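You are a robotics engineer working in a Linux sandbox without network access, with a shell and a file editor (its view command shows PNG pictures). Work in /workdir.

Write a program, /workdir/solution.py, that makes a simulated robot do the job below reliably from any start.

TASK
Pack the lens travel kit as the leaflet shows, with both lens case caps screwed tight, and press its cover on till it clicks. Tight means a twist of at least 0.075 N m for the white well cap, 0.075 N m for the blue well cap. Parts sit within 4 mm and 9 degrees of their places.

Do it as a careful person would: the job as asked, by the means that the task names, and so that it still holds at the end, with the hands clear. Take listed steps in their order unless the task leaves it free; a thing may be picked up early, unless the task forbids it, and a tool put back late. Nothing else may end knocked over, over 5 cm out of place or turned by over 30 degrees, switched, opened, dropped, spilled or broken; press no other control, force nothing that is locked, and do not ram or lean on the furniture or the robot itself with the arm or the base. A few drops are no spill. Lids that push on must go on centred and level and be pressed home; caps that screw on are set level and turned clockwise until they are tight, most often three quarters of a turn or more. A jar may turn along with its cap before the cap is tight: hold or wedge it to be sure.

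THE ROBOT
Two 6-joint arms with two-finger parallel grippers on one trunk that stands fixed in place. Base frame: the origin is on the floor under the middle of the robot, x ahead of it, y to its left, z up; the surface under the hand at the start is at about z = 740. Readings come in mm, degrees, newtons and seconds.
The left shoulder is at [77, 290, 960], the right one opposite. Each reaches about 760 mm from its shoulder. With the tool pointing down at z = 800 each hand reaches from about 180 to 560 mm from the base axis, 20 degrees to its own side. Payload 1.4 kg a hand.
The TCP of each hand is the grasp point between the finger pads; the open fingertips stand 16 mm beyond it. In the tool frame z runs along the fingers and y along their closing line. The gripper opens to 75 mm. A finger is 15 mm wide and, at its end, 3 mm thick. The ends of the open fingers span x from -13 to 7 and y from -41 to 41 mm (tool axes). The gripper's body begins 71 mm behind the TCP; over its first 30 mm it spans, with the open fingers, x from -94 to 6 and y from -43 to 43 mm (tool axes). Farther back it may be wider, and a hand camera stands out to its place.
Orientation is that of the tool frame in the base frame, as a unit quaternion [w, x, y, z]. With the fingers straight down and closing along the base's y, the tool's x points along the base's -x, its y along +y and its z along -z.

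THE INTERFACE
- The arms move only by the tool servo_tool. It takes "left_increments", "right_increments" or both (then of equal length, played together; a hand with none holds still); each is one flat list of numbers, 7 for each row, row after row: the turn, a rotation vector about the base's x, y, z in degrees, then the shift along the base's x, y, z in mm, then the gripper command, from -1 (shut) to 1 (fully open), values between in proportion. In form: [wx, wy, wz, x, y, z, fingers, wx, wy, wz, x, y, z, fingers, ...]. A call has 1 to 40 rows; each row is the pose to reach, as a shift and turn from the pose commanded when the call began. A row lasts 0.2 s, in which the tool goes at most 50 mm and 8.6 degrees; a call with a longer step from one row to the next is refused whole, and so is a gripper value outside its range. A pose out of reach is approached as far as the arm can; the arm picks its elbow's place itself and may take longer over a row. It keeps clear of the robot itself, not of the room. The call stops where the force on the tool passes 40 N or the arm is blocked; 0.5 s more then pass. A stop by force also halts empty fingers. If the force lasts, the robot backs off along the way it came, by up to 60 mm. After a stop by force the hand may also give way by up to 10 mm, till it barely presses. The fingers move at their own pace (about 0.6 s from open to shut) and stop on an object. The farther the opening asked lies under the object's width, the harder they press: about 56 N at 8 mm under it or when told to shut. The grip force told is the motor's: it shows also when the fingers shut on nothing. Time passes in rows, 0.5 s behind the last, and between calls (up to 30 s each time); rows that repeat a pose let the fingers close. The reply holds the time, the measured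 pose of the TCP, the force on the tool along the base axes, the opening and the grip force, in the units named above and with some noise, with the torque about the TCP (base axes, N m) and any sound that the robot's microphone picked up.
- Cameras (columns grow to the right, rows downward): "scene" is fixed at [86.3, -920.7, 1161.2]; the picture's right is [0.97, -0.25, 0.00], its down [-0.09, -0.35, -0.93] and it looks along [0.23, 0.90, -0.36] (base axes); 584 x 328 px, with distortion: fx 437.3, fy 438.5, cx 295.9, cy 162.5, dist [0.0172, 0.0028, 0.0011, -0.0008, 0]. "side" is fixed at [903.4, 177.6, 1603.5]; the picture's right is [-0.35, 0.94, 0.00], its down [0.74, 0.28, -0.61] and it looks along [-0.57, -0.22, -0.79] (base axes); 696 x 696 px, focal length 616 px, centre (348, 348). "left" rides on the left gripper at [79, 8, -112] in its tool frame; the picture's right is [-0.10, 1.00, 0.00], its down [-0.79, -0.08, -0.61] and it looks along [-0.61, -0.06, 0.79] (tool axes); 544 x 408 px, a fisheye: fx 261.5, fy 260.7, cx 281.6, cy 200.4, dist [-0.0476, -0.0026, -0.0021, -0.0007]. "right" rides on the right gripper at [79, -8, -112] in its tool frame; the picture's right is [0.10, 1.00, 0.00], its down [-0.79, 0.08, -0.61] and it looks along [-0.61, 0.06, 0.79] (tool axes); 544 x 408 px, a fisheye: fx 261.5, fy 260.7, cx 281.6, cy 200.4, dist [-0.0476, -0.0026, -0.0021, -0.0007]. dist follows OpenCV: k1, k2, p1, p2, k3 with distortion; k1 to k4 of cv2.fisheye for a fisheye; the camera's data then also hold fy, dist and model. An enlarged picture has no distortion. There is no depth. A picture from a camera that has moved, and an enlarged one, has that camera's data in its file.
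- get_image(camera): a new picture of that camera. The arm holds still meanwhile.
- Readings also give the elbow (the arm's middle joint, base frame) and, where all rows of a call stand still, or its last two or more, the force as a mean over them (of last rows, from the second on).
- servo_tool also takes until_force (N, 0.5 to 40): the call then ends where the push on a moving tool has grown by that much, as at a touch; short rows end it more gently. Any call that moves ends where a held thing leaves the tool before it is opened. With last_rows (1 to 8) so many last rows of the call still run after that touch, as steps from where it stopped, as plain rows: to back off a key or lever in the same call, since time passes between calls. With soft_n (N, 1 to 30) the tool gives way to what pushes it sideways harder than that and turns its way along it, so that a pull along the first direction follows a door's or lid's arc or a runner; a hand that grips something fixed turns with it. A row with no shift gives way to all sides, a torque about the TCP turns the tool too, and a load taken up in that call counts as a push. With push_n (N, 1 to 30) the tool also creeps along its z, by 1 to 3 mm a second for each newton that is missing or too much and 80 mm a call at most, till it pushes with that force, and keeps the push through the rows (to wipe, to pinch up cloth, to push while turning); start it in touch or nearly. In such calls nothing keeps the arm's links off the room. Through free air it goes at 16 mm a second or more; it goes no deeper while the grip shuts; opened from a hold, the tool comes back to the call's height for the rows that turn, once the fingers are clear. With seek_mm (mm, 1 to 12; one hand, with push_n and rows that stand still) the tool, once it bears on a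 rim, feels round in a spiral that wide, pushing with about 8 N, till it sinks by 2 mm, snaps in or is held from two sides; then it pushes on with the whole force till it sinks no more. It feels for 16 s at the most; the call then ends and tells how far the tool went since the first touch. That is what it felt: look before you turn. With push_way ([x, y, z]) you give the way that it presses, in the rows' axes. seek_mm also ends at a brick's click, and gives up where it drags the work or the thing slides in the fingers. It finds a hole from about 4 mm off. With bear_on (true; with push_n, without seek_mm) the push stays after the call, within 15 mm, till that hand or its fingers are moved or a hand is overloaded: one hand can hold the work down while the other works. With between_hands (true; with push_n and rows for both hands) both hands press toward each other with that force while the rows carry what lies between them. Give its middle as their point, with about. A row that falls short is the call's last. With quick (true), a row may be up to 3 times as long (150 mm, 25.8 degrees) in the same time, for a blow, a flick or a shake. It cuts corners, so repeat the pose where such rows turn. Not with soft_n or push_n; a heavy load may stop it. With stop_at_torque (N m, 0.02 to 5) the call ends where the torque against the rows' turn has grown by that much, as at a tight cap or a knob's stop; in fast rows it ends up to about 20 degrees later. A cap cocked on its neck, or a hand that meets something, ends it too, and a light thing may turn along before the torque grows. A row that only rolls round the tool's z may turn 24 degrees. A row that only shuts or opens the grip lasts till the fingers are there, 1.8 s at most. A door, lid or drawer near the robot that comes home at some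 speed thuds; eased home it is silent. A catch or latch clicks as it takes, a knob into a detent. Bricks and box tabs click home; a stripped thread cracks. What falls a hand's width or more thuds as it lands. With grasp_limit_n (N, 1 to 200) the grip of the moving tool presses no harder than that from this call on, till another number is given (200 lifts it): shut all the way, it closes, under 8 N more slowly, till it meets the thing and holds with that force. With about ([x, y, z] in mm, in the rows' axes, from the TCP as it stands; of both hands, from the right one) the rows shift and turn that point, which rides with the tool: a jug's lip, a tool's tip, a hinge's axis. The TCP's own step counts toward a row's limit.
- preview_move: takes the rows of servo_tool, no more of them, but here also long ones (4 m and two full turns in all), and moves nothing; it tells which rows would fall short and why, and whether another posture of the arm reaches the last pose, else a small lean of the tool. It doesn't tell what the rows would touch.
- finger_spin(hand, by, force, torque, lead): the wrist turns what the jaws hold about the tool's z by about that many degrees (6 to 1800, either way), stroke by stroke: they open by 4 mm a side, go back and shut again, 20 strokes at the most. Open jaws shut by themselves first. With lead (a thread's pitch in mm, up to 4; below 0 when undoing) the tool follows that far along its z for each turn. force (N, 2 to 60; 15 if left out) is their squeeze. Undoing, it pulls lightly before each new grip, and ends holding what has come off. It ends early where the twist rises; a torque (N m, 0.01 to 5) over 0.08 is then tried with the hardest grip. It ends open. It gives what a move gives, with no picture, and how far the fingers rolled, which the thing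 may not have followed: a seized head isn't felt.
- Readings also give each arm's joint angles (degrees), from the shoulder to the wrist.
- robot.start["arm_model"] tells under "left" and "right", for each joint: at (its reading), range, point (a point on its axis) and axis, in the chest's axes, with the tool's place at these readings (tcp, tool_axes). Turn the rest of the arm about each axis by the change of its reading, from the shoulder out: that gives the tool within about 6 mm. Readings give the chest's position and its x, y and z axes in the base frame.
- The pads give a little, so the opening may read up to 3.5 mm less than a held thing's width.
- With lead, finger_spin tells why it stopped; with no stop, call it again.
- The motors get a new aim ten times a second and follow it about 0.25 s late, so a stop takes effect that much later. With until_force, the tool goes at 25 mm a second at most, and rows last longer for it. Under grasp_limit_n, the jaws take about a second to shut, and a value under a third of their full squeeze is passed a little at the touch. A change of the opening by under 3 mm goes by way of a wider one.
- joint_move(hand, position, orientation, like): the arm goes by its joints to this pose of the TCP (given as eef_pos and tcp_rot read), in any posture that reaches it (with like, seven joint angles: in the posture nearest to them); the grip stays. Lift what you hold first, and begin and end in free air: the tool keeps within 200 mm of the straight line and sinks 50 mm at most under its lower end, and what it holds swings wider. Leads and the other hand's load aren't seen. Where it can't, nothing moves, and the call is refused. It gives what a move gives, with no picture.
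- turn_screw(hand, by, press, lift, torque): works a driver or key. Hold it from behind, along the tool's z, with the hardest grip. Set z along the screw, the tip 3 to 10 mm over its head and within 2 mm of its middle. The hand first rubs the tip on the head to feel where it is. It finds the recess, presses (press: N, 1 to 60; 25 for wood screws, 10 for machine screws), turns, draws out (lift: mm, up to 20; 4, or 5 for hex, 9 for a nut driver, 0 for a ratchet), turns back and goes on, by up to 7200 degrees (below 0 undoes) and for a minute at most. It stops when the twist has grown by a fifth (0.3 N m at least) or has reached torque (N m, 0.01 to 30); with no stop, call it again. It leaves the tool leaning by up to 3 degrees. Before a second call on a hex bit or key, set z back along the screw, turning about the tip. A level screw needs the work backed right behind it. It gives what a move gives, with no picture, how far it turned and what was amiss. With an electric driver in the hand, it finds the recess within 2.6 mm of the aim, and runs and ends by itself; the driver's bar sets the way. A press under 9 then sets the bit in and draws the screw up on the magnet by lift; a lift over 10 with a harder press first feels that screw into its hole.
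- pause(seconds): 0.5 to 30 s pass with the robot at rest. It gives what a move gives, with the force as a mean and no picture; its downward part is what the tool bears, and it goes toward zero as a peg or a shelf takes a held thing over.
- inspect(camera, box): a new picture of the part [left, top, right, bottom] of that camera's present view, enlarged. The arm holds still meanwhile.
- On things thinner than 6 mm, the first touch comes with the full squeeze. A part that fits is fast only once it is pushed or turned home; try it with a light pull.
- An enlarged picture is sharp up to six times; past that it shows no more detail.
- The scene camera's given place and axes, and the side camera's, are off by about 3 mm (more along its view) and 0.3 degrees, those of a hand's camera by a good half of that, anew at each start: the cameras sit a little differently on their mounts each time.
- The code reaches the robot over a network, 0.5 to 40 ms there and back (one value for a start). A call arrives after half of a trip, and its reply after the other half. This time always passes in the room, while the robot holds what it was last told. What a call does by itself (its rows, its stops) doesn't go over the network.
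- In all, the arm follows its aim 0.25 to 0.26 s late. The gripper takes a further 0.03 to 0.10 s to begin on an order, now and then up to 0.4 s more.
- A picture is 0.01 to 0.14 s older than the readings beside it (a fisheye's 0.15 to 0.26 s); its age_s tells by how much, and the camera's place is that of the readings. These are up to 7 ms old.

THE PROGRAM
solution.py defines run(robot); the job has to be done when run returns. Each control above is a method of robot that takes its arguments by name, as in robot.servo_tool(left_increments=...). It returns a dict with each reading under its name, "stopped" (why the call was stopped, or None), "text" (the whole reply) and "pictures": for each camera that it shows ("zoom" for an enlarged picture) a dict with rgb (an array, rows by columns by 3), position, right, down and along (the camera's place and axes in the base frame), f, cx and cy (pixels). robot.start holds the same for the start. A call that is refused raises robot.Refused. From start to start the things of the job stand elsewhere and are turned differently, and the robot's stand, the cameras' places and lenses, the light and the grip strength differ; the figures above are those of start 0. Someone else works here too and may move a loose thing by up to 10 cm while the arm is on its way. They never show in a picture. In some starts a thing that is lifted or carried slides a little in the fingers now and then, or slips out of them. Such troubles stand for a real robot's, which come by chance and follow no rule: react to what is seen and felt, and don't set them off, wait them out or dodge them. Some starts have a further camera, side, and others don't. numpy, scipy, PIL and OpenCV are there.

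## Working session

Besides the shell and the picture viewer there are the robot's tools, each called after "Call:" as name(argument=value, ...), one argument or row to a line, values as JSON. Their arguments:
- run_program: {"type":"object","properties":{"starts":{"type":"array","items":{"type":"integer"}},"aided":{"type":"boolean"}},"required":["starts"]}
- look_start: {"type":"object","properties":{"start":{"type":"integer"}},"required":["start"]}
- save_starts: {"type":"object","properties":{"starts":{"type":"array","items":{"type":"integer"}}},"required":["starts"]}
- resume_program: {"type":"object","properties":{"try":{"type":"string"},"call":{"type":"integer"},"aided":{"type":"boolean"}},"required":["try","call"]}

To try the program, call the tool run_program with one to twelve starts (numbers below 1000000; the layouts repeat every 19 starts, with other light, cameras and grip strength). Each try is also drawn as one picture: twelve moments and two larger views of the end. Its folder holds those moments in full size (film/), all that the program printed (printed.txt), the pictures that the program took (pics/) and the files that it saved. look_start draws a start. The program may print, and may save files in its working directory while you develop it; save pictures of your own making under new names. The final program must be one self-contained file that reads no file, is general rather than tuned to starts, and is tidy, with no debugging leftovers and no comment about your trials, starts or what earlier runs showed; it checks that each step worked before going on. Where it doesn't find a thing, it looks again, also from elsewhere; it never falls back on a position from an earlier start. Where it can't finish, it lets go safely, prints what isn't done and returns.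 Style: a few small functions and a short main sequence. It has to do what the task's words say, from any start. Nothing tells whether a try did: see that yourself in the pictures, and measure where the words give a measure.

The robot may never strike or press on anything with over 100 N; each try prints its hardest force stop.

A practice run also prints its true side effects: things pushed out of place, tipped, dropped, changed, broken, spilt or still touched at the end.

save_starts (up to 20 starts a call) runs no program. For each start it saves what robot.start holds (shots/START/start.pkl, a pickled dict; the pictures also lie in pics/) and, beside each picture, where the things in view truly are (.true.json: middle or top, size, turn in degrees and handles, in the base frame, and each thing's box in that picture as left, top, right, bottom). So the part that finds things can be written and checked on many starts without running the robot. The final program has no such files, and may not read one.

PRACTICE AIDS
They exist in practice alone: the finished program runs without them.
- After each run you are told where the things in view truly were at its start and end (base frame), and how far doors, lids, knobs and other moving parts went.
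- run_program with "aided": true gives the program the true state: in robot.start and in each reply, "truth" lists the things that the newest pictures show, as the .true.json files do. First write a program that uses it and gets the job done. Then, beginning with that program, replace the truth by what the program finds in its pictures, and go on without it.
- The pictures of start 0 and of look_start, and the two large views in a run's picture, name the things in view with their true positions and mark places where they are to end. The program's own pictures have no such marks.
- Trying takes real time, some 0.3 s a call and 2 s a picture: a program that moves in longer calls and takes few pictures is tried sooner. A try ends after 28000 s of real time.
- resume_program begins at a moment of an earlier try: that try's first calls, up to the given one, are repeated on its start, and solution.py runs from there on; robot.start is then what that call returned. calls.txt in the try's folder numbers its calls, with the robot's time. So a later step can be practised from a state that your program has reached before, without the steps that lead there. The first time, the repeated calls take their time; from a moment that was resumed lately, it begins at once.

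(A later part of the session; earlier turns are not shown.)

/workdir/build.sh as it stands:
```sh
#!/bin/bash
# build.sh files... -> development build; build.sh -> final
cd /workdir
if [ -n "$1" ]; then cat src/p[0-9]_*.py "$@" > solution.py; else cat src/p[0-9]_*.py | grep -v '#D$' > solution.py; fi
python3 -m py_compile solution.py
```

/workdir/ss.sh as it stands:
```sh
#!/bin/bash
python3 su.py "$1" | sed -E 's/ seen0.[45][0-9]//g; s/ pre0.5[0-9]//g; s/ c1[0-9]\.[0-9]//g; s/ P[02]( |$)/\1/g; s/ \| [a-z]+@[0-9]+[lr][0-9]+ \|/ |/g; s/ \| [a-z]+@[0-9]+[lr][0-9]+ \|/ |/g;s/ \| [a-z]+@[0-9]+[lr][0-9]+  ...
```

Call:
run_program(
  starts=[215,214,210,206],
  aided=true,
)

```text
start 215: the program ran to its end; ended at 2112 s after 1213 calls; force stops 0; side effects: none; picture: runs/041_start215/film.png
truly, at the start (base frame, mm): travel kit base middle [365.0, 96.0, 752.0], turned 167.0 degrees; blue lens blister middle [363.0, 435.0, 769.0], turned -90.0 degrees; purple lens blister middle [363.0, 391.0, 769.0], turned -90.0 degrees; purple lens blister middle [363.0, 347.0, 769.0], turned -90.0 degrees; blue lens blister middle [363.0, 259.0, 769.0], turned -90.0 degrees; purple lens blister middle [311.0, 435.0, 769.0], turned -90.0 degrees; blue lens blister middle [311.0, 391.0, 769.0], turned -90.0 degrees; blue lens blister middle [311.0, 303.0, 769.0], turned -90.0 degrees; purple lens blister middle [311.0, 259.0, 769.0], turned -90.0 degrees; sealed solution bottle middle [432.0, -304.0, 779.0], turned 89.0 degrees; sealed saline bottle middle [540.0, -181.0, 779.0], turned -131.0 degrees; sealed cleaner bottle middle [586.0, -394.0, 775.0], turned -17.0 degrees; sealed drops bottle middle [322.0, -356.0, 770.0], turned 57.0 degrees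; tweezers tube middle [465.0, -233.0, 779.0], turned -90.0 degrees; lens wand middle [465.0, -298.0, 774.0], turned -90.0 degrees; pocket mirror middle [465.0, -153.0, 778.0], turned -90.0 degrees
truly, at the end (base frame, mm): travel kit base middle [363.0, 95.0, 752.0], turned 168.0 degrees; blue lens blister middle [363.0, 435.0, 769.0], turned -90.0 degrees; purple lens blister middle [363.0, 391.0, 769.0], turned -90.0 degrees; purple lens blister middle [363.0, 347.0, 769.0], turned -90.0 degrees; blue lens blister middle [363.0, 259.0, 769.0], turned -90.0 degrees; purple lens blister middle [311.0, 435.0, 769.0], turned -90.0 degrees; blue lens blister middle [438.0, 75.0, 770.0], turned 168.0 degrees; blue lens blister middle [310.0, 302.0, 769.0], turned -90.0 degrees; purple lens blister middle [311.0, 259.0, 769.0], turned -90.0 degrees; sealed solution bottle middle [430.0, 32.0, 781.0], turned 106.0 degrees; sealed saline bottle middle [540.0, -181.0, 779.0], turned -131.0 degrees; sealed cleaner bottle middle [586.0, -394.0, 775.0], turned -17.0 degrees; sealed drops bottle middle [322.0, -356.0, 770.0], turned 57.0 degrees; tweezers tube middle [465.0, -233.0, 779.0], turned -90.0 degrees; lens wand middle [276.0, 97.0, 774.0], turned -118.0 degrees; pocket mirror middle [464.0, -155.0, 783.0], turned -90.0 degrees

















































































































































































































































































































































































































































































































































































































































































































































































































































































































































































































































































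




















































































































































































































































































































































































































































































































































































































































































































































































































































































































































































































































































































































































































































































































































































































































































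calls 1213 real 2691 cpu 531

start 214: the program ran to its end; ended at 2109 s after 1206 calls; force stops 0; side effects: none; picture: runs/041_start214/film.png
truly, at the start (base frame, mm): travel kit base middle [353.0, -58.0, 752.0], turned 6.0 degrees; blue lens blister middle [307.0, 300.0, 769.0], turned -93.0 degrees; purple lens blister middle [305.0, 256.0, 769.0], turned -93.0 degrees; purple lens blister middle [302.0, 212.0, 769.0], turned -93.0 degrees; blue lens blister middle [298.0, 124.0, 769.0], turned -93.0 degrees; purple lens blister middle [255.0, 303.0, 769.0], turned -93.0 degrees; blue lens blister middle [253.0, 259.0, 769.0], turned -93.0 degrees; blue lens blister middle [248.0, 171.0, 769.0], turned -93.0 degrees; purple lens blister middle [246.0, 127.0, 769.0], turned -93.0 degrees; sealed solution bottle middle [232.0, -303.0, 779.0], turned -49.0 degrees; sealed saline bottle middle [252.0, -192.0, 775.0], turned 86.0 degrees; sealed cleaner bottle middle [643.0, -499.0, 775.0], turned 108.0 degrees; sealed drops bottle middle [584.0, -398.0, 770.0], turned 73.0 degrees; tweezers tube middle [415.0, -383.0, 779.0], turned -90.0 degrees; lens wand middle [415.0, -448.0, 774.0], turned -90.0 degrees; pocket mirror middle [415.0, -303.0, 778.0], turned -90.0 degrees
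truly, at the end (base frame, mm): travel kit base middle [353.0, -58.0, 752.0], turned 6.0 degrees; blue lens blister middle [307.0, 300.0, 769.0], turned -93.0 degrees; purple lens blister middle [323.0, -56.0, 770.0], turned 6.0 degrees; purple lens blister middle [302.0, 212.0, 769.0], turned -93.0 degrees; blue lens blister middle [298.0, 124.0, 769.0], turned -93.0 degrees; purple lens blister middle [255.0, 303.0, 769.0], turned -93.0 degrees; blue lens blister middle [253.0, 259.0, 769.0], turned -93.0 degrees; blue lens blister middle [248.0, 171.0, 769.0], turned -93.0 degrees; purple lens blister middle [246.0, 126.0, 769.0], turned -93.0 degrees; sealed solution bottle middle [232.0, -303.0, 779.0], turned -49.0 degrees; sealed saline bottle middle [252.0, -192.0, 775.0], turned 86.0 degrees; sealed cleaner bottle middle [643.0, -499.0, 775.0], turned 108.0 degrees; sealed drops bottle middle [401.0, -5.0, 776.0], turned 154.0 degrees; tweezers tube middle [433.0, 3.0, 779.0], turned 140.0 degrees; lens wand middle [405.0, -452.0, 778.0], turned -99.0 degrees; pocket mirror middle [393.0, -37.0, 778.0], turned 6.0 degrees































































































































































































































































































































































































































































































































































































































































































































































































































































































































































































































































































































































































































































































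






































































































































































































































































































































































































































































































































































































































































































































































































































































































































































































































































































































































































































































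calls 1206 real 2780 cpu 571

start 210: the program ran to its end; ended at 1226 s after 755 calls; force stops 0; side effects: none; picture: runs/041_start210/film.png
truly, at the start (base frame, mm): travel kit base middle [412.0, -75.0, 752.0], turned -99.0 degrees; blue lens blister middle [295.0, 288.0, 769.0], turned -86.0 degrees; purple lens blister middle [298.0, 245.0, 769.0], turned -86.0 degrees; purple lens blister middle [302.0, 201.0, 769.0], turned -86.0 degrees; blue lens blister middle [308.0, 113.0, 769.0], turned -86.0 degrees; purple lens blister middle [243.0, 285.0, 769.0], turned -86.0 degrees; blue lens blister middle [246.0, 241.0, 769.0], turned -86.0 degrees; blue lens blister middle [253.0, 153.0, 769.0], turned -86.0 degrees; purple lens blister middle [256.0, 109.0, 769.0], turned -86.0 degrees; sealed solution bottle middle [659.0, -378.0, 775.0], turned 111.0 degrees; sealed saline bottle middle [281.0, -201.0, 775.0], turned -108.0 degrees; sealed cleaner bottle middle [444.0, -224.0, 775.0], turned -88.0 degrees; sealed drops bottle middle [502.0, -461.0, 774.0], turned -81.0 degrees; tweezers tube middle [415.0, -383.0, 779.0], turned -90.0 degrees; lens wand middle [415.0, -448.0, 774.0], turned -90.0 degrees; pocket mirror middle [415.0, -303.0, 778.0], turned -90.0 degrees
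truly, at the end (base frame, mm): travel kit base middle [411.0, -75.0, 752.0], turned -99.0 degrees; blue lens blister middle [295.0, 289.0, 769.0], turned -86.0 degrees; purple lens blister middle [298.0, 245.0, 769.0], turned -86.0 degrees; purple lens blister middle [302.0, 201.0, 769.0], turned -85.0 degrees; blue lens blister middle [308.0, 113.0, 769.0], turned -86.0 degrees; purple lens blister middle [243.0, 285.0, 769.0], turned -86.0 degrees; blue lens blister middle [246.0, 241.0, 769.0], turned -86.0 degrees; blue lens blister middle [253.0, 153.0, 769.0], turned -86.0 degrees; purple lens blister middle [419.0, -45.0, 770.0], turned -99.0 degrees; sealed solution bottle middle [659.0, -378.0, 775.0], turned 111.0 degrees; sealed saline bottle middle [281.0, -201.0, 775.0], turned -108.0 degrees; sealed cleaner bottle middle [444.0, -224.0, 775.0], turned -88.0 degrees; sealed drops bottle middle [449.0, -133.0, 776.0], turned 120.0 degrees; tweezers tube middle [448.0, -168.0, 779.0], turned 156.0 degrees; lens wand middle [413.0, -163.0, 774.0], turned -120.0 degrees; pocket mirror middle [420.0, -118.0, 778.0], turned -99.0 degrees
















































































































































































































































































































































































































































































































































































































































































































































































































































































































































































































































































































































































































































































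






















































































































































































































































































































































































































































































































































































































































































































































































































































































































































































































































































































































































































































































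calls 755 real 1717 cpu 282

start 206: the program ran to its end; ended at 1332 s after 809 calls; force stops 0; side effects: none; picture: runs/041_start206/film.png
truly, at the start (base frame, mm): travel kit base middle [313.0, 69.0, 752.0], turned -70.0 degrees; blue lens blister middle [306.0, 440.0, 769.0], turned -89.0 degrees; purple lens blister middle [307.0, 396.0, 769.0], turned -89.0 degrees; purple lens blister middle [308.0, 352.0, 769.0], turned -89.0 degrees; blue lens blister middle [310.0, 264.0, 769.0], turned -89.0 degrees; purple lens blister middle [254.0, 439.0, 769.0], turned -89.0 degrees; blue lens blister middle [255.0, 395.0, 769.0], turned -89.0 degrees; blue lens blister middle [257.0, 307.0, 769.0], turned -89.0 degrees; purple lens blister middle [258.0, 263.0, 769.0], turned -89.0 degrees; sealed solution bottle middle [492.0, -17.0, 775.0], turned -10.0 degrees; sealed saline bottle middle [500.0, -172.0, 779.0], turned 98.0 degrees; sealed cleaner bottle middle [456.0, -296.0, 779.0], turned 83.0 degrees; sealed drops bottle middle [437.0, -397.0, 770.0], turned 148.0 degrees; tweezers tube middle [415.0, -233.0, 779.0], turned -90.0 degrees; lens wand middle [415.0, -298.0, 774.0], turned -90.0 degrees; pocket mirror middle [415.0, -153.0, 778.0], turned -90.0 degrees
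truly, at the end (base frame, mm): travel kit base middle [310.0, 67.0, 752.0], turned -71.0 degrees; blue lens blister middle [306.0, 440.0, 769.0], turned -89.0 degrees; purple lens blister middle [307.0, 396.0, 769.0], turned -89.0 degrees; purple lens blister middle [308.0, 352.0, 769.0], turned -89.0 degrees; blue lens blister middle [310.0, 264.0, 769.0], turned -89.0 degrees; purple lens blister middle [254.0, 439.0, 769.0], turned -89.0 degrees; blue lens blister middle [255.0, 395.0, 769.0], turned -89.0 degrees; blue lens blister middle [257.0, 307.0, 769.0], turned -89.0 degrees; purple lens blister middle [304.0, 97.0, 770.0], turned -71.0 degrees; sealed solution bottle middle [492.0, -17.0, 775.0], turned -10.0 degrees; sealed saline bottle middle [500.0, -172.0, 779.0], turned 98.0 degrees; sealed cleaner bottle middle [456.0, -296.0, 779.0], turned 83.0 degrees; sealed drops bottle middle [372.0, 34.0, 776.0], turned -57.0 degrees; tweezers tube middle [387.0, 3.0, 779.0], turned -71.0 degrees; lens wand middle [354.0, -9.0, 774.0], turned -42.0 degrees; pocket mirror middle [339.0, 33.0, 778.0], turned -70.0 degrees
































































































































































































































































































































































































































































































































































































































































































































































































































































































































































































































































































































































































































































































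






































































































































































































































































































































































































































































































































































































































































































































































































































































































































































































































































































































































































































































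calls 809 real 1762 cpu 303
```

```bash
cd /workdir; ./ss.sh '041*'; for r in 215 214; do grep -n "Trouble\|GIVEUP\|find mirror\|find wand" runs/041_start$r/printed.txt | cut -c1-150; done
```

```text
041_start206 ROUND(0.90) | purb@78l15 {Trouble with the purple blister: it would not go in.} ROUND(0.70) | mir@178r5 {Trouble with the mirror: it would not go in.} ROUND(0.82) | wip@276l15 {Trouble with the wipes: it would not go in.} ROUND(0.81) | twet@373r0 {Trouble with the tweezers tube: it would not go in.} ROUND(0.76) | wan@468r25 {Trouble with the wand: it would not go in.} ROUND(0.86) | drob@565r5 {Trouble with the drops bottle: it would not go in.} ROUND(0.86) | cov@660l0 pre0.00 {Trouble with the cover: lost sight of the cover.} ROUND(0.82) | cov@708l0 {Trouble with the cover: it would not go in.} ROUND(0.81) | cov@775l0 <799 heard: snap']>
041_start210 ROUND(0.83) | purb@78l15 {Trouble with the purple blister: it would not go in.} ROUND(0.79) | mir@176r0 {Trouble with the mirror: it would not go in.} ROUND(0.68) | wip@273r0 {Trouble with the wipes: it would not go in.} ROUND(0.79) | twet@369r0 {Trouble with the tweezers tube: it would not go in.} ROUND(0.86) | wan@464r5 {Trouble with the wand: it would not go in.} ROUND(0.64) | drob@559r0 {Trouble with the drops bottle: it would not go in.} ROUND(0.87) | cov@654l25 {Trouble with the cover: it would not go in.} ROUND(0.90) | cov@721l25 <744 heard: snap']>
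041_start214 ROUND(0.82) | purb@78l0 {Trouble with the purple blister: it would not go in.} ROUND(0.90) | mir@176r5 {Trouble with the mirror: it would not go in.} ROUND(0.73) | mir@244r0 P4 | wip@291r45 {Trouble with the wipes: it would not go in.} ROUND(0.93) | wip@355r50 c23.1 | wip@363r50 c23.6 P3 | twet@405r5 {Trouble with the tweezers tube: it would not go in.} ROUND(0.87) | wan@502r0 {Trouble with the wand: it would not go in.} ROUND(0.74) ROUND(0.93) ROUND(0.92) {Trouble with the wand: cannot find the wand.} ROUND(0.71) ROUND(0.96) ROUND(0.91) {Trouble with the wand: cannot find the wand.} ROUND(0.73) ROUND(0.87) ROUND(0.91) {Trouble with the wand: cannot find the wand.} ROUND(0.72) ROUND(0.96) ROUND(0.91) {Trouble with the wand: cannot find the wand.} {GIVEUP the wand could not be packed} | drob@1000r20 {Trouble with the drops bottle: it would not go in.} ROUND(0.73) | cov@1101l1
041_start215 ROUND(0.78) | lenc@78l5 {Trouble with the lens case: it would not go in.} ROUND(0.77) | whic@175r20 {Trouble with the white cap: it would not go in.} ROUND(0.84) | whic@241r15 l1:197 l0:74T l1:1T | blub@314l10 {Trouble with the blue blister: it would not go in.} ROUND(0.76) | mir@409r0 {Trouble with the mirror: it would not go in.} ROUND(0.78) ROUND(0.85) ROUND(0.81) {Trouble with the mirror: cannot find the mirror.} ROUND(0.79) ROUND(0.86) ROUND(0.80) {Trouble with the mirror: cannot find the mirror.} ROUND(0.78) ROUND(0.89) ROUND(0.79) {Trouble with the mirror: cannot find the mirror.} ROUND(0.79) ROUND(0.88) ROUND(0.77) | mir@906l0 pre0.42 pre0.38 {Trouble with the mirror: the fingers missed it.} {GIVEUP the mirror could not be packed} | wan@919r5 {Trouble with the wand: it would not go in.} ROUND(0.79) | solb@1017r5 {Trouble with the solution bottle: it would not go in.}
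39:  find mirror 0.67 [ 454. -158.  746.] 0.37 [359. 418. 743.] 0.30 [302. 288. 738.] 0.29 [302. 377. 741.]
42:  find wand 0.86 [ 452. -303.  748.]
64:Trouble with the lens case: it would not go in.
85:  find mirror 0.69 [ 451. -159.  746.] 0.69 [ 451. -159.  746.] 0.25 [358. 440. 740.] 0.25 [294. 290. 752.] 0.23 [340. 249. 753.]
88:  find wand 0.61 [ 450. -303.  747.] 0.35 [ 474. -224.  749.]
129:Trouble with the white cap: it would not go in.
149:  find mirror 0.70 [ 452. -159.  746.] 0.40 [310. 377. 746.] 0.32 [305. 290. 748.] 0.26 [356. 420. 746.] 0.22 [350. 262. 750.]
152:  find wand 0.82 [ 450. -303.  747.]
218:Trouble with the blue blister: it would not go in.
238:  find mirror 0.70 [ 452. -159.  746.] 0.45 [311. 377. 758.] 0.43 [361. 417. 745.] 0.32 [356. 264. 734.] 0.27 [302. 288. 740.] 0.25 [303. 376. 744
241:  find wand 0.89 [ 450. -303.  747.]
281:Trouble with the mirror: it would not go in.
301:  find mirror 0.35 [ 451. -167.  751.] 0.25 [341. 248. 752.] 0.25 [295. 289. 752.] 0.23 [357. 435. 747.]
304:  find wand 0.60 [ 450. -304.  746.] 0.32 [ 440. -277.  744.]
328:  find mirror 0.35 [ 454. -167.  746.] 0.32 [306. 288. 746.] 0.26 [349. 262. 754.] 0.25 [356. 421. 746.]
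331:  find wand 0.79 [ 450. -304.  747.]
355:  find mirror 0.35 [ 453. -166.  750.] 0.34 [361. 417. 744.] 0.29 [303. 287. 739.] 0.28 [354. 243. 734.]
358:  find wand 0.89 [ 450. -304.  747.]
364:Trouble with the mirror: cannot find the mirror.
384:  find mirror 0.35 [ 450. -167.  752.] 0.23 [340. 248. 753.] 0.23 [295. 289. 751.] 0.23 [357. 436. 746.]
387:  find wand 0.58 [ 450. -304.  746.] 0.33 [ 440. -274.  746.]
411:  find mirror 0.38 [ 454. -167.  745.] 0.31 [305. 287. 746.] 0.25 [356. 421. 746.] 0.25 [349. 262. 754.]
414:  find wand 0.77 [ 450. -304.  747.]
438:  find mirror 0.32 [ 453. -166.  750.] 0.32 [355. 265. 735.] 0.27 [303. 288. 739.]
441:  find wand 0.89 [ 449. -304.  747.]
447:Trouble with the mirror: cannot find the mirror.
467:  find mirror 0.36 [ 451. -168.  750.] 0.26 [294. 289. 753.] 0.24 [340. 249. 753.] 0.24 [357. 436. 746.]
470:  find wand 0.53 [ 450. -304.  747.] 0.34 [ 442. -282.  741.]
494:  find mirror 0.37 [308. 308. 744.] 0.34 [ 453. -167.  747.] 0.34 [ 453. -167.  747.] 0.26 [356. 421. 746.] 0.25 [350. 262. 753.]
497:  find wand 0.78 [ 450. -304.  746.]
521:  find mirror 0.39 [362. 417. 741.] 0.31 [ 453. -166.  750.] 0.30 [354. 243. 734.] 0.28 [303. 287. 739.]
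524:  find wand 0.88 [ 450. -304.  747.]
530:Trouble with the mirror: cannot find the mirror.
550:  find mirror 0.34 [ 451. -168.  750.] 0.24 [341. 249. 752.] 0.24 [295. 289. 752.] 0.23 [357. 436. 746.] 0.22 [412.  50. 746.]
553:  find wand 0.55 [ 450. -304.  747.] 0.32 [ 440. -280.  743.]
577:  find mirror 0.38 [ 454. -167.  746.] 0.37 [ 454. -168.  746.] 0.32 [305. 288. 747.] 0.26 [356. 420. 746.] 0.25 [349. 262. 753.]
580:  find wand 0.80 [ 450. -304.  747.]
604:  find mirror 0.47 [362. 441. 747.] 0.34 [ 452. -166.  750.] 0.31 [355. 264. 737.] 0.27 [303. 287. 739.] 0.26 [355. 265. 738.]
607:  find wand 0.88 [ 450. -304.  746.]
621:Trouble with the mirror: the fingers missed it.
623:GIVEUP the mirror could not be packed
639:Trouble with the wand: it would not go in.
659:  find mirror 0.35 [ 451. -167.  751.] 0.25 [295. 289. 753.] 0.24 [341. 248. 753.] 0.24 [357. 436. 746.]
662:  find wand 0.59 [ 450. -304.  746.] 0.32 [ 440. -274.  745.]
701:Trouble with the solution bottle: it would not go in.
721:  find mirror 0.34 [ 453. -160.  746.] 0.31 [305. 288. 746.] 0.26 [356. 421. 746.] 0.24 [350. 263. 752.]
763:Trouble with the cover: it would not go in.
782:  find mirror 0.44 [362. 442. 745.] 0.36 [ 452. -167.  750.] 0.31 [357. 243. 732.] 0.28 [303. 288. 740.]
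39:  find mirror 0.70 [ 423. -306.  746.] 0.65 [ 424. -306.  745.] 0.39 [257. 158. 743.] 0.33 [255. 158. 740.] 0.32 [256. 182. 745.] 0.28 [261. 247. 7
42:  find wand 0.89 [ 422. -451.  747.]
64:Trouble with the purple blister: it would not go in.
85:  find mirror 0.66 [ 424. -305.  745.] 0.30 [253. 181. 739.] 0.25 [301. 133. 739.] 0.25 [301. 290. 753.] 0.24 [293. 132. 752.] 0.21 [255. 259. 747.
88:  find wand 0.89 [ 422. -449.  748.]
130:Trouble with the mirror: it would not go in.
151:  find mirror 0.67 [ 421. -305.  745.] 0.66 [ 422. -305.  744.] 0.50 [262. 241. 748.] 0.46 [258. 187. 747.] 0.43 [257. 158. 748.] 0.29 [304. 112. 
154:  find wand 0.90 [ 423. -450.  747.]
203:Trouble with the wipes: it would not go in.
226:  find wand 0.88 [ 422. -451.  746.]
278:Trouble with the tweezers tube: it would not go in.
300:  find wand 0.89 [ 422. -450.  747.]
340:Trouble with the wand: it would not go in.
361:  find wand 0.29 [ 415. -459.  745.]
387:  find wand 0.27 [ 420. -452.  748.]
413:  find wand 0.21 [ 413. -456.  748.]
420:Trouble with the wand: cannot find the wand.
441:  find wand 0.31 [ 415. -459.  746.]
467:  find wand 0.29 [ 420. -452.  749.]
493:  find wand 0.22 [ 414. -455.  747.]
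500:Trouble with the wand: cannot find the wand.
521:  find wand 0.27 [ 416. -460.  744.]
547:  find wand 0.25 [ 412. -455.  746.]
573:  find wand 0.24 [ 413. -456.  748.]
580:Trouble with the wand: cannot find the wand.
601:  find wand 0.31 [ 415. -459.  745.]
627:  find wand 0.27 [ 421. -452.  748.]
653:  find wand 0.22 [ 413. -456.  747.]
660:Trouble with the wand: cannot find the wand.
662:GIVEUP the wand could not be packed
677:Trouble with the drops bottle: it would not go in.
698:  find wand 0.26 [ 415. -460.  745.]
742:Trouble with the cover: it would not go in.
762:  find wand 0.27 [ 420. -452.  749.]
```

```bash
cd /workdir && ./build.sh rec.py && rm -rf bak/src_042 && cp -r src bak/src_042
```

```text
(no output)
```

Call:
run_program(
  starts=[223,224,225,226,227,228,229,230,231,232,233,234],
)

```text
start 223: the program ran to its end; ended at 1250 s after 784 calls; force stops 0; side effects: none; picture: runs/042_start223/film.png
truly, at the start (base frame, mm): travel kit base middle [317.0, 102.0, 752.0], turned -68.0 degrees; blue lens blister middle [299.0, 479.0, 769.0], turned -86.0 degrees; purple lens blister middle [301.0, 435.0, 769.0], turned -86.0 degrees; purple lens blister middle [304.0, 391.0, 769.0], turned -86.0 degrees; blue lens blister middle [310.0, 303.0, 769.0], turned -86.0 degrees; purple lens blister middle [247.0, 475.0, 769.0], turned -86.0 degrees; blue lens blister middle [249.0, 432.0, 769.0], turned -86.0 degrees; blue lens blister middle [255.0, 344.0, 769.0], turned -86.0 degrees; purple lens blister middle [258.0, 300.0, 769.0], turned -86.0 degrees; sealed solution bottle middle [518.0, -359.0, 775.0], turned 18.0 degrees; sealed saline bottle middle [473.0, 35.0, 775.0], turned -32.0 degrees; sealed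 cleaner bottle middle [313.0, -220.0, 779.0], turned 113.0 degrees; sealed drops bottle middle [480.0, -70.0, 774.0], turned -13.0 degrees; tweezers tube middle [415.0, -183.0, 779.0], turned -90.0 degrees; lens wand middle [415.0, -248.0, 774.0], turned -90.0 degrees; pocket mirror middle [415.0, -103.0, 778.0], turned -90.0 degrees
truly, at the end (base frame, mm): travel kit base middle [315.0, 98.0, 752.0], turned -68.0 degrees; blue lens blister middle [289.0, 172.0, 770.0], turned -68.0 degrees; purple lens blister middle [289.0, 120.0, 770.0], turned -68.0 degrees; purple lens blister middle [270.0, 112.0, 770.0], turned -68.0 degrees; blue lens blister middle [271.0, 164.0, 770.0], turned -68.0 degrees; purple lens blister middle [307.0, 127.0, 770.0], turned -68.0 degrees; blue lens blister middle [252.0, 157.0, 770.0], turned -67.0 degrees; blue lens blister middle [234.0, 149.0, 770.0], turned -68.0 degrees; purple lens blister middle [252.0, 104.0, 770.0], turned -68.0 degrees; sealed solution bottle middle [329.0, 188.0, 781.0], turned 175.0 degrees; sealed saline bottle middle [346.0, 147.0, 781.0], turned -145.0 degrees; sealed cleaner bottle middle [363.0, 104.0, 781.0], turned 44.0 degrees; sealed drops bottle middle [378.0, 67.0, 776.0], turned 8.0 degrees; tweezers tube middle [395.0, 37.0, 779.0], turned 140.0 degrees; lens wand middle [362.0, 25.0, 774.0], turned 111.0 degrees; pocket mirror middle [345.0, 65.0, 778.0], turned -67.0 degrees















































































































































































































































































































































































































































































































































































































































































































































































































































































































































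























































































































































































































































































































































































































































































































































































































































































































































































































































































































































































































































































































































































































































































































































































































































































































































































































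calls 784 real 2393 cpu 253

start 224: the program ran to its end; ended at 1310 s after 829 calls; force stops 0; side effects: none; picture: runs/042_start224/film.png
truly, at the start (base frame, mm): travel kit base middle [377.0, -69.0, 752.0], turned -90.0 degrees; blue lens blister middle [303.0, 295.0, 769.0], turned -91.0 degrees; purple lens blister middle [302.0, 251.0, 769.0], turned -91.0 degrees; purple lens blister middle [302.0, 207.0, 769.0], turned -91.0 degrees; blue lens blister middle [300.0, 119.0, 769.0], turned -91.0 degrees; purple lens blister middle [251.0, 296.0, 769.0], turned -91.0 degrees; blue lens blister middle [250.0, 252.0, 769.0], turned -91.0 degrees; blue lens blister middle [249.0, 164.0, 769.0], turned -91.0 degrees; purple lens blister middle [248.0, 120.0, 769.0], turned -91.0 degrees; sealed solution bottle middle [446.0, -560.0, 775.0], turned 126.0 degrees; sealed saline bottle middle [491.0, -155.0, 775.0], turned -105.0 degrees; sealed cleaner bottle middle [277.0, -565.0, 775.0], turned -166.0 degrees; sealed drops bottle middle [654.0, -344.0, 770.0], turned -50.0 degrees; tweezers tube middle [398.0, -361.0, 779.0], turned -86.0 degrees; lens wand middle [402.0, -426.0, 774.0], turned -86.0 degrees; pocket mirror middle [393.0, -281.0, 778.0], turned -86.0 degrees
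truly, at the end (base frame, mm): travel kit base middle [374.0, -70.0, 752.0], turned -89.0 degrees; blue lens blister middle [377.0, 9.0, 770.0], turned -89.0 degrees; purple lens blister middle [357.0, -39.0, 770.0], turned -89.0 degrees; purple lens blister middle [338.0, -40.0, 770.0], turned -89.0 degrees; blue lens blister middle [357.0, 9.0, 770.0], turned -89.0 degrees; purple lens blister middle [318.0, -41.0, 770.0], turned -89.0 degrees; blue lens blister middle [317.0, 8.0, 770.0], turned -89.0 degrees; blue lens blister middle [337.0, 8.0, 770.0], turned -89.0 degrees; purple lens blister middle [378.0, -39.0, 770.0], turned -89.0 degrees; sealed solution bottle middle [421.0, 8.0, 781.0], turned 7.0 degrees; sealed saline bottle middle [422.0, -36.0, 781.0], turned -89.0 degrees; sealed cleaner bottle middle [423.0, -81.0, 781.0], turned -119.0 degrees; sealed drops bottle middle [424.0, -121.0, 776.0], turned -49.0 degrees; tweezers tube middle [427.0, -155.0, 779.0], turned 170.0 degrees; lens wand middle [392.0, -156.0, 774.0], turned -71.0 degrees; pocket mirror middle [390.0, -111.0, 778.0], turned -89.0 degrees
































































































































































































































































































































































































































































































































































































































































































































































































































































































































































































































































































































































































































































































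






































































































































































































































































































































































































































































































































































































































































































































































































































































































































































































































































































































































































































































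calls 829 real 2686 cpu 385

start 225: the program ran to its end; ended at 1222 s after 795 calls; force stops 0; side effects: none; picture: runs/042_start225/film.png
truly, at the start (base frame, mm): travel kit base middle [313.0, 69.0, 752.0], turned -70.0 degrees; blue lens blister middle [306.0, 440.0, 769.0], turned -89.0 degrees; purple lens blister middle [307.0, 396.0, 769.0], turned -89.0 degrees; purple lens blister middle [308.0, 352.0, 769.0], turned -89.0 degrees; blue lens blister middle [310.0, 264.0, 769.0], turned -89.0 degrees; purple lens blister middle [254.0, 439.0, 769.0], turned -89.0 degrees; blue lens blister middle [255.0, 395.0, 769.0], turned -89.0 degrees; blue lens blister middle [257.0, 307.0, 769.0], turned -89.0 degrees; purple lens blister middle [258.0, 263.0, 769.0], turned -89.0 degrees; sealed solution bottle middle [492.0, -17.0, 775.0], turned -10.0 degrees; sealed saline bottle middle [500.0, -172.0, 779.0], turned 98.0 degrees; sealed cleaner bottle middle [456.0, -296.0, 779.0], turned 83.0 degrees; sealed drops bottle middle [437.0, -397.0, 770.0], turned 148.0 degrees; tweezers tube middle [415.0, -233.0, 779.0], turned -90.0 degrees; lens wand middle [415.0, -298.0, 774.0], turned -90.0 degrees; pocket mirror middle [415.0, -153.0, 778.0], turned -90.0 degrees
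truly, at the end (base frame, mm): travel kit base middle [313.0, 68.0, 752.0], turned -69.0 degrees; blue lens blister middle [234.0, 121.0, 770.0], turned -69.0 degrees; purple lens blister middle [270.0, 83.0, 770.0], turned -70.0 degrees; purple lens blister middle [288.0, 91.0, 770.0], turned -70.0 degrees; blue lens blister middle [253.0, 128.0, 770.0], turned -70.0 degrees; purple lens blister middle [251.0, 76.0, 770.0], turned -69.0 degrees; blue lens blister middle [271.0, 136.0, 770.0], turned -69.0 degrees; blue lens blister middle [290.0, 142.0, 770.0], turned -69.0 degrees; purple lens blister middle [307.0, 97.0, 770.0], turned -70.0 degrees; sealed solution bottle middle [330.0, 158.0, 781.0], turned 71.0 degrees; sealed saline bottle middle [346.0, 115.0, 781.0], turned 117.0 degrees; sealed cleaner bottle middle [363.0, 73.0, 781.0], turned 118.0 degrees; sealed drops bottle middle [376.0, 35.0, 776.0], turned 169.0 degrees; tweezers tube middle [392.0, 5.0, 779.0], turned 140.0 degrees; lens wand middle [359.0, -7.0, 774.0], turned 95.0 degrees; pocket mirror middle [343.0, 33.0, 778.0], turned -69.0 degrees






































































































































































































































































































































































































































































































































































































































































































































































































































































































































































































































































































































































































































































































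
































































































































































































































































































































































































































































































































































































































































































































































































































































































































































































































































































































































































































































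calls 795 real 2311 cpu 198

start 226: the program ran to its end; ended at 1354 s after 873 calls; force stops 0; side effects: none; picture: runs/042_start226/film.png
truly, at the start (base frame, mm): travel kit base middle [550.0, 24.0, 752.0], turned -99.0 degrees; blue lens blister middle [444.0, 369.0, 769.0], turned -88.0 degrees; purple lens blister middle [445.0, 325.0, 769.0], turned -88.0 degrees; purple lens blister middle [447.0, 281.0, 769.0], turned -88.0 degrees; blue lens blister middle [449.0, 193.0, 769.0], turned -88.0 degrees; purple lens blister middle [392.0, 368.0, 769.0], turned -88.0 degrees; blue lens blister middle [393.0, 324.0, 769.0], turned -88.0 degrees; blue lens blister middle [396.0, 236.0, 769.0], turned -88.0 degrees; purple lens blister middle [397.0, 192.0, 769.0], turned -88.0 degrees; sealed solution bottle middle [416.0, -354.0, 779.0], turned 167.0 degrees; sealed saline bottle middle [821.0, -242.0, 775.0], turned 106.0 degrees; sealed cleaner bottle middle [509.0, -242.0, 779.0], turned 118.0 degrees; sealed drops bottle middle [425.0, -228.0, 774.0], turned -21.0 degrees; tweezers tube middle [562.0, -269.0, 779.0], turned -90.0 degrees; lens wand middle [562.0, -334.0, 774.0], turned -90.0 degrees; pocket mirror middle [561.0, -189.0, 778.0], turned -90.0 degrees
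truly, at the end (base frame, mm): travel kit base middle [537.0, 25.0, 752.0], turned -97.0 degrees; blue lens blister middle [511.0, 107.0, 770.0], turned -97.0 degrees; purple lens blister middle [485.0, 62.0, 770.0], turned -97.0 degrees; purple lens blister middle [505.0, 59.0, 770.0], turned -97.0 degrees; blue lens blister middle [551.0, 102.0, 770.0], turned -97.0 degrees; purple lens blister middle [525.0, 57.0, 770.0], turned -97.0 degrees; blue lens blister middle [491.0, 110.0, 770.0], turned -97.0 degrees; blue lens blister middle [531.0, 104.0, 770.0], turned -97.0 degrees; purple lens blister middle [545.0, 54.0, 770.0], turned -97.0 degrees; sealed solution bottle middle [594.0, 97.0, 781.0], turned 145.0 degrees; sealed saline bottle middle [589.0, 53.0, 781.0], turned 114.0 degrees; sealed cleaner bottle middle [583.0, 8.0, 781.0], turned -173.0 degrees; sealed drops bottle middle [578.0, -32.0, 776.0], turned 47.0 degrees; tweezers tube middle [578.0, -66.0, 779.0], turned -51.0 degrees; lens wand middle [543.0, -62.0, 774.0], turned -68.0 degrees; pocket mirror middle [548.0, -18.0, 778.0], turned -97.0 degrees


































































































































































































































































































































































































































































































































































































































































































































































































































































































































































































































































































































































































































































































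




































































































































































































































































































































































































































































































































































































































































































































































































































































































































































































































































































































































































































































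calls 873 real 2516 cpu 178

start 227: the program ran to its end; ended at 1249 s after 802 calls; force stops 0; side effects: none; picture: runs/042_start227/film.png
truly, at the start (base frame, mm): travel kit base middle [444.0, -22.0, 752.0], turned 82.0 degrees; blue lens blister middle [344.0, 353.0, 769.0], turned -90.0 degrees; purple lens blister middle [344.0, 309.0, 769.0], turned -90.0 degrees; purple lens blister middle [344.0, 265.0, 769.0], turned -90.0 degrees; blue lens blister middle [345.0, 177.0, 769.0], turned -90.0 degrees; purple lens blister middle [292.0, 353.0, 769.0], turned -90.0 degrees; blue lens blister middle [292.0, 309.0, 769.0], turned -90.0 degrees; blue lens blister middle [292.0, 221.0, 769.0], turned -90.0 degrees; purple lens blister middle [293.0, 177.0, 769.0], turned -90.0 degrees; sealed solution bottle middle [298.0, -376.0, 779.0], turned -168.0 degrees; sealed saline bottle middle [647.0, -322.0, 775.0], turned -53.0 degrees; sealed cleaner bottle middle [516.0, -363.0, 779.0], turned -76.0 degrees; sealed drops bottle middle [540.0, -499.0, 770.0], turned -69.0 degrees; tweezers tube middle [465.0, -333.0, 779.0], turned -90.0 degrees; lens wand middle [465.0, -398.0, 774.0], turned -90.0 degrees; pocket mirror middle [465.0, -253.0, 778.0], turned -90.0 degrees
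truly, at the end (base frame, mm): travel kit base middle [428.0, -18.0, 752.0], turned 79.0 degrees; blue lens blister middle [449.0, -102.0, 770.0], turned 79.0 degrees; purple lens blister middle [458.0, -54.0, 770.0], turned 80.0 degrees; purple lens blister middle [438.0, -51.0, 770.0], turned 81.0 degrees; blue lens blister middle [469.0, -106.0, 770.0], turned 79.0 degrees; purple lens blister middle [419.0, -46.0, 770.0], turned 80.0 degrees; blue lens blister middle [429.0, -98.0, 770.0], turned 79.0 degrees; blue lens blister middle [410.0, -94.0, 770.0], turned 79.0 degrees; purple lens blister middle [478.0, -58.0, 770.0], turned 79.0 degrees; sealed solution bottle middle [366.0, -86.0, 781.0], turned -179.0 degrees; sealed saline bottle middle [375.0, -42.0, 781.0], turned 26.0 degrees; sealed cleaner bottle middle [382.0, 3.0, 781.0], turned 108.0 degrees; sealed drops bottle middle [391.0, 41.0, 776.0], turned -50.0 degrees; tweezers tube middle [393.0, 76.0, 779.0], turned -87.0 degrees; lens wand middle [428.0, 70.0, 774.0], turned 35.0 degrees; pocket mirror middle [420.0, 26.0, 778.0], turned 79.0 degrees








































































































































































































































































































































































































































































































































































































































































































































































































































































































































































































































































































































































































































































































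






























































































































































































































































































































































































































































































































































































































































































































































































































































































































































































































































































































































































































































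calls 802 real 2294 cpu 162

start 228: the program ran to its end; ended at 1126 s after 764 calls; force stops 0; side effects: none; picture: runs/042_start228/film.png
truly, at the start (base frame, mm): travel kit base middle [443.0, -10.0, 752.0], turned 178.0 degrees; blue lens blister middle [361.0, 384.0, 769.0], turned -93.0 degrees; purple lens blister middle [359.0, 340.0, 769.0], turned -93.0 degrees; purple lens blister middle [357.0, 296.0, 769.0], turned -93.0 degrees; blue lens blister middle [353.0, 208.0, 769.0], turned -93.0 degrees; purple lens blister middle [309.0, 386.0, 769.0], turned -93.0 degrees; blue lens blister middle [307.0, 342.0, 769.0], turned -93.0 degrees; blue lens blister middle [303.0, 255.0, 769.0], turned -93.0 degrees; purple lens blister middle [301.0, 211.0, 769.0], turned -93.0 degrees; sealed solution bottle middle [553.0, -191.0, 779.0], turned 4.0 degrees; sealed saline bottle middle [286.0, -194.0, 779.0], turned -115.0 degrees; sealed cleaner bottle middle [465.0, -451.0, 775.0], turned 105.0 degrees; sealed drops bottle middle [536.0, -300.0, 774.0], turned -173.0 degrees; tweezers tube middle [465.0, -283.0, 779.0], turned -90.0 degrees; lens wand middle [465.0, -348.0, 774.0], turned -90.0 degrees; pocket mirror middle [465.0, -203.0, 778.0], turned -90.0 degrees
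truly, at the end (base frame, mm): travel kit base middle [443.0, -8.0, 752.0], turned 178.0 degrees; blue lens blister middle [521.0, -16.0, 770.0], turned 178.0 degrees; purple lens blister middle [473.0, -14.0, 770.0], turned 177.0 degrees; purple lens blister middle [473.0, 7.0, 770.0], turned 178.0 degrees; blue lens blister middle [523.0, 45.0, 770.0], turned 178.0 degrees; purple lens blister middle [474.0, 27.0, 770.0], turned 178.0 degrees; blue lens blister middle [522.0, 4.0, 770.0], turned 178.0 degrees; blue lens blister middle [523.0, 24.0, 770.0], turned 178.0 degrees; purple lens blister middle [475.0, 47.0, 770.0], turned 177.0 degrees; sealed solution bottle middle [519.0, -59.0, 781.0], turned 17.0 degrees; sealed saline bottle middle [474.0, -57.0, 781.0], turned 138.0 degrees; sealed cleaner bottle middle [429.0, -56.0, 781.0], turned 148.0 degrees; sealed drops bottle middle [390.0, -55.0, 776.0], turned -176.0 degrees; tweezers tube middle [355.0, -57.0, 779.0], turned -62.0 degrees; lens wand middle [356.0, -21.0, 774.0], turned -17.0 degrees; pocket mirror middle [401.0, -23.0, 778.0], turned 178.0 degrees


































































































































































































































































































































































































































































































































































































































































































































































































































































































































































































































































































































































































































































































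




































































































































































































































































































































































































































































































































































































































































































































































































































































































































































































































































































































































































































































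calls 764 real 2185 cpu 161

start 229: the program ran to its end; ended at 1147 s after 769 calls; force stops 0; side effects: none; picture: runs/042_start229/film.png
truly, at the start (base frame, mm): travel kit base middle [412.0, -75.0, 752.0], turned -99.0 degrees; blue lens blister middle [295.0, 288.0, 769.0], turned -86.0 degrees; purple lens blister middle [298.0, 245.0, 769.0], turned -86.0 degrees; purple lens blister middle [302.0, 201.0, 769.0], turned -86.0 degrees; blue lens blister middle [308.0, 113.0, 769.0], turned -86.0 degrees; purple lens blister middle [243.0, 285.0, 769.0], turned -86.0 degrees; blue lens blister middle [246.0, 241.0, 769.0], turned -86.0 degrees; blue lens blister middle [253.0, 153.0, 769.0], turned -86.0 degrees; purple lens blister middle [256.0, 109.0, 769.0], turned -86.0 degrees; sealed solution bottle middle [659.0, -378.0, 775.0], turned 111.0 degrees; sealed saline bottle middle [281.0, -201.0, 775.0], turned -108.0 degrees; sealed cleaner bottle middle [444.0, -224.0, 775.0], turned -88.0 degrees; sealed drops bottle middle [502.0, -461.0, 774.0], turned -81.0 degrees; tweezers tube middle [415.0, -383.0, 779.0], turned -90.0 degrees; lens wand middle [415.0, -448.0, 774.0], turned -90.0 degrees; pocket mirror middle [415.0, -303.0, 778.0], turned -90.0 degrees
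truly, at the end (base frame, mm): travel kit base middle [409.0, -71.0, 752.0], turned -98.0 degrees; blue lens blister middle [424.0, 5.0, 770.0], turned -99.0 degrees; purple lens blister middle [377.0, -36.0, 770.0], turned -98.0 degrees; purple lens blister middle [417.0, -42.0, 770.0], turned -98.0 degrees; blue lens blister middle [404.0, 8.0, 770.0], turned -99.0 degrees; purple lens blister middle [357.0, -34.0, 770.0], turned -98.0 degrees; blue lens blister middle [385.0, 11.0, 770.0], turned -99.0 degrees; blue lens blister middle [365.0, 14.0, 770.0], turned -98.0 degrees; purple lens blister middle [397.0, -39.0, 770.0], turned -98.0 degrees; sealed solution bottle middle [468.0, -1.0, 781.0], turned 177.0 degrees; sealed saline bottle middle [461.0, -46.0, 781.0], turned 168.0 degrees; sealed cleaner bottle middle [454.0, -91.0, 781.0], turned -82.0 degrees; sealed drops bottle middle [449.0, -130.0, 776.0], turned -165.0 degrees; tweezers tube middle [448.0, -165.0, 779.0], turned -69.0 degrees; lens wand middle [412.0, -159.0, 774.0], turned -114.0 degrees; pocket mirror middle [418.0, -115.0, 778.0], turned -98.0 degrees


























































































































































































































































































































































































































































































































































































































































































































































































































































































































































































































































































































































































































































































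












































































































































































































































































































































































































































































































































































































































































































































































































































































































































































































































































































































































































































































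calls 769 real 2221 cpu 181

start 230: the program ran to its end; ended at 1140 s after 775 calls; force stops 0; side effects: none; picture: runs/042_start230/film.png
truly, at the start (base frame, mm): travel kit base middle [496.0, -59.0, 752.0], turned -81.0 degrees; blue lens blister middle [412.0, 347.0, 769.0], turned -93.0 degrees; purple lens blister middle [409.0, 303.0, 769.0], turned -93.0 degrees; purple lens blister middle [407.0, 259.0, 769.0], turned -93.0 degrees; blue lens blister middle [402.0, 171.0, 769.0], turned -93.0 degrees; purple lens blister middle [360.0, 349.0, 769.0], turned -93.0 degrees; blue lens blister middle [357.0, 306.0, 769.0], turned -93.0 degrees; blue lens blister middle [352.0, 218.0, 769.0], turned -93.0 degrees; purple lens blister middle [350.0, 174.0, 769.0], turned -93.0 degrees; sealed solution bottle middle [685.0, -292.0, 775.0], turned 96.0 degrees; sealed saline bottle middle [485.0, -544.0, 775.0], turned -62.0 degrees; sealed cleaner bottle middle [744.0, -383.0, 775.0], turned -134.0 degrees; sealed drops bottle middle [472.0, -262.0, 774.0], turned 147.0 degrees; tweezers tube middle [515.0, -333.0, 779.0], turned -90.0 degrees; lens wand middle [515.0, -398.0, 774.0], turned -90.0 degrees; pocket mirror middle [515.0, -253.0, 778.0], turned -90.0 degrees
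truly, at the end (base frame, mm): travel kit base middle [483.0, -58.0, 752.0], turned -79.0 degrees; blue lens blister middle [433.0, 12.0, 770.0], turned -79.0 degrees; purple lens blister middle [443.0, -35.0, 770.0], turned -78.0 degrees; purple lens blister middle [482.0, -29.0, 770.0], turned -79.0 degrees; blue lens blister middle [414.0, 7.0, 770.0], turned -79.0 degrees; purple lens blister middle [422.0, -40.0, 770.0], turned -78.0 degrees; blue lens blister middle [473.0, 19.0, 770.0], turned -79.0 degrees; blue lens blister middle [453.0, 15.0, 770.0], turned -79.0 degrees; purple lens blister middle [462.0, -32.0, 770.0], turned -79.0 degrees; sealed solution bottle middle [516.0, 28.0, 781.0], turned 153.0 degrees; sealed saline bottle middle [524.0, -16.0, 781.0], turned -5.0 degrees; sealed cleaner bottle middle [534.0, -61.0, 781.0], turned -108.0 degrees; sealed drops bottle middle [541.0, -100.0, 776.0], turned 98.0 degrees; tweezers tube middle [551.0, -133.0, 779.0], turned -62.0 degrees; lens wand middle [516.0, -140.0, 774.0], turned -64.0 degrees; pocket mirror middle [507.0, -96.0, 778.0], turned -78.0 degrees





























































































































































































































































































































































































































































































































































































































































































































































































































































































































































































































































































































































































































































































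









































































































































































































































































































































































































































































































































































































































































































































































































































































































































































































































































































































































































































































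calls 775 real 2200 cpu 152

start 231: the program ran to its end; ended at 1086 s after 753 calls; force stops 0; side effects: none; picture: runs/042_start231/film.png
truly, at the start (base frame, mm): travel kit base middle [404.0, -36.0, 752.0], turned -93.0 degrees; blue lens blister middle [362.0, 315.0, 769.0], turned -90.0 degrees; purple lens blister middle [361.0, 271.0, 769.0], turned -90.0 degrees; purple lens blister middle [361.0, 227.0, 769.0], turned -90.0 degrees; blue lens blister middle [361.0, 139.0, 769.0], turned -90.0 degrees; purple lens blister middle [310.0, 315.0, 769.0], turned -90.0 degrees; blue lens blister middle [309.0, 271.0, 769.0], turned -90.0 degrees; blue lens blister middle [309.0, 183.0, 769.0], turned -90.0 degrees; purple lens blister middle [309.0, 139.0, 769.0], turned -90.0 degrees; sealed solution bottle middle [320.0, -487.0, 775.0], turned -58.0 degrees; sealed saline bottle middle [240.0, -156.0, 775.0], turned 7.0 degrees; sealed cleaner bottle middle [480.0, -459.0, 775.0], turned -87.0 degrees; sealed drops bottle middle [548.0, -15.0, 770.0], turned 19.0 degrees; tweezers tube middle [465.0, -333.0, 779.0], turned -90.0 degrees; lens wand middle [465.0, -398.0, 774.0], turned -90.0 degrees; pocket mirror middle [465.0, -253.0, 778.0], turned -90.0 degrees
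truly, at the end (base frame, mm): travel kit base middle [395.0, -36.0, 752.0], turned -93.0 degrees; blue lens blister middle [403.0, 43.0, 770.0], turned -93.0 degrees; purple lens blister middle [400.0, -5.0, 770.0], turned -93.0 degrees; purple lens blister middle [340.0, -2.0, 770.0], turned -93.0 degrees; blue lens blister middle [383.0, 43.0, 770.0], turned -93.0 degrees; purple lens blister middle [380.0, -4.0, 770.0], turned -93.0 degrees; blue lens blister middle [343.0, 46.0, 770.0], turned -93.0 degrees; blue lens blister middle [364.0, 45.0, 770.0], turned -93.0 degrees; purple lens blister middle [360.0, -3.0, 770.0], turned -93.0 degrees; sealed solution bottle middle [446.0, 40.0, 781.0], turned -46.0 degrees; sealed saline bottle middle [445.0, -5.0, 781.0], turned -102.0 degrees; sealed cleaner bottle middle [442.0, -51.0, 781.0], turned -30.0 degrees; sealed drops bottle middle [440.0, -90.0, 776.0], turned 76.0 degrees; tweezers tube middle [442.0, -125.0, 779.0], turned 132.0 degrees; lens wand middle [406.0, -123.0, 774.0], turned 133.0 degrees; pocket mirror middle [409.0, -78.0, 778.0], turned -92.0 degrees

































































































































































































































































































































































































































































































































































































































































































































































































































































































































































































































































































































































































































































































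





































































































































































































































































































































































































































































































































































































































































































































































































































































































































































































































































































































































































































































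calls 753 real 2177 cpu 174

start 232: the program ran to its end; ended at 1262 s after 816 calls; force stops 0; side effects: none; picture: runs/042_start232/film.png
truly, at the start (base frame, mm): travel kit base middle [428.0, 110.0, 752.0], turned 23.0 degrees; blue lens blister middle [395.0, 452.0, 769.0], turned -87.0 degrees; purple lens blister middle [397.0, 408.0, 769.0], turned -87.0 degrees; purple lens blister middle [399.0, 364.0, 769.0], turned -87.0 degrees; blue lens blister middle [404.0, 276.0, 769.0], turned -87.0 degrees; purple lens blister middle [343.0, 450.0, 769.0], turned -87.0 degrees; blue lens blister middle [345.0, 406.0, 769.0], turned -87.0 degrees; blue lens blister middle [350.0, 318.0, 769.0], turned -87.0 degrees; purple lens blister middle [352.0, 274.0, 769.0], turned -87.0 degrees; sealed solution bottle middle [404.0, -55.0, 775.0], turned 56.0 degrees; sealed saline bottle middle [605.0, -175.0, 779.0], turned -105.0 degrees; sealed cleaner bottle middle [391.0, -304.0, 779.0], turned -38.0 degrees; sealed drops bottle middle [518.0, -359.0, 770.0], turned 97.0 degrees; tweezers tube middle [515.0, -233.0, 779.0], turned -90.0 degrees; lens wand middle [515.0, -298.0, 774.0], turned -90.0 degrees; pocket mirror middle [515.0, -153.0, 778.0], turned -90.0 degrees
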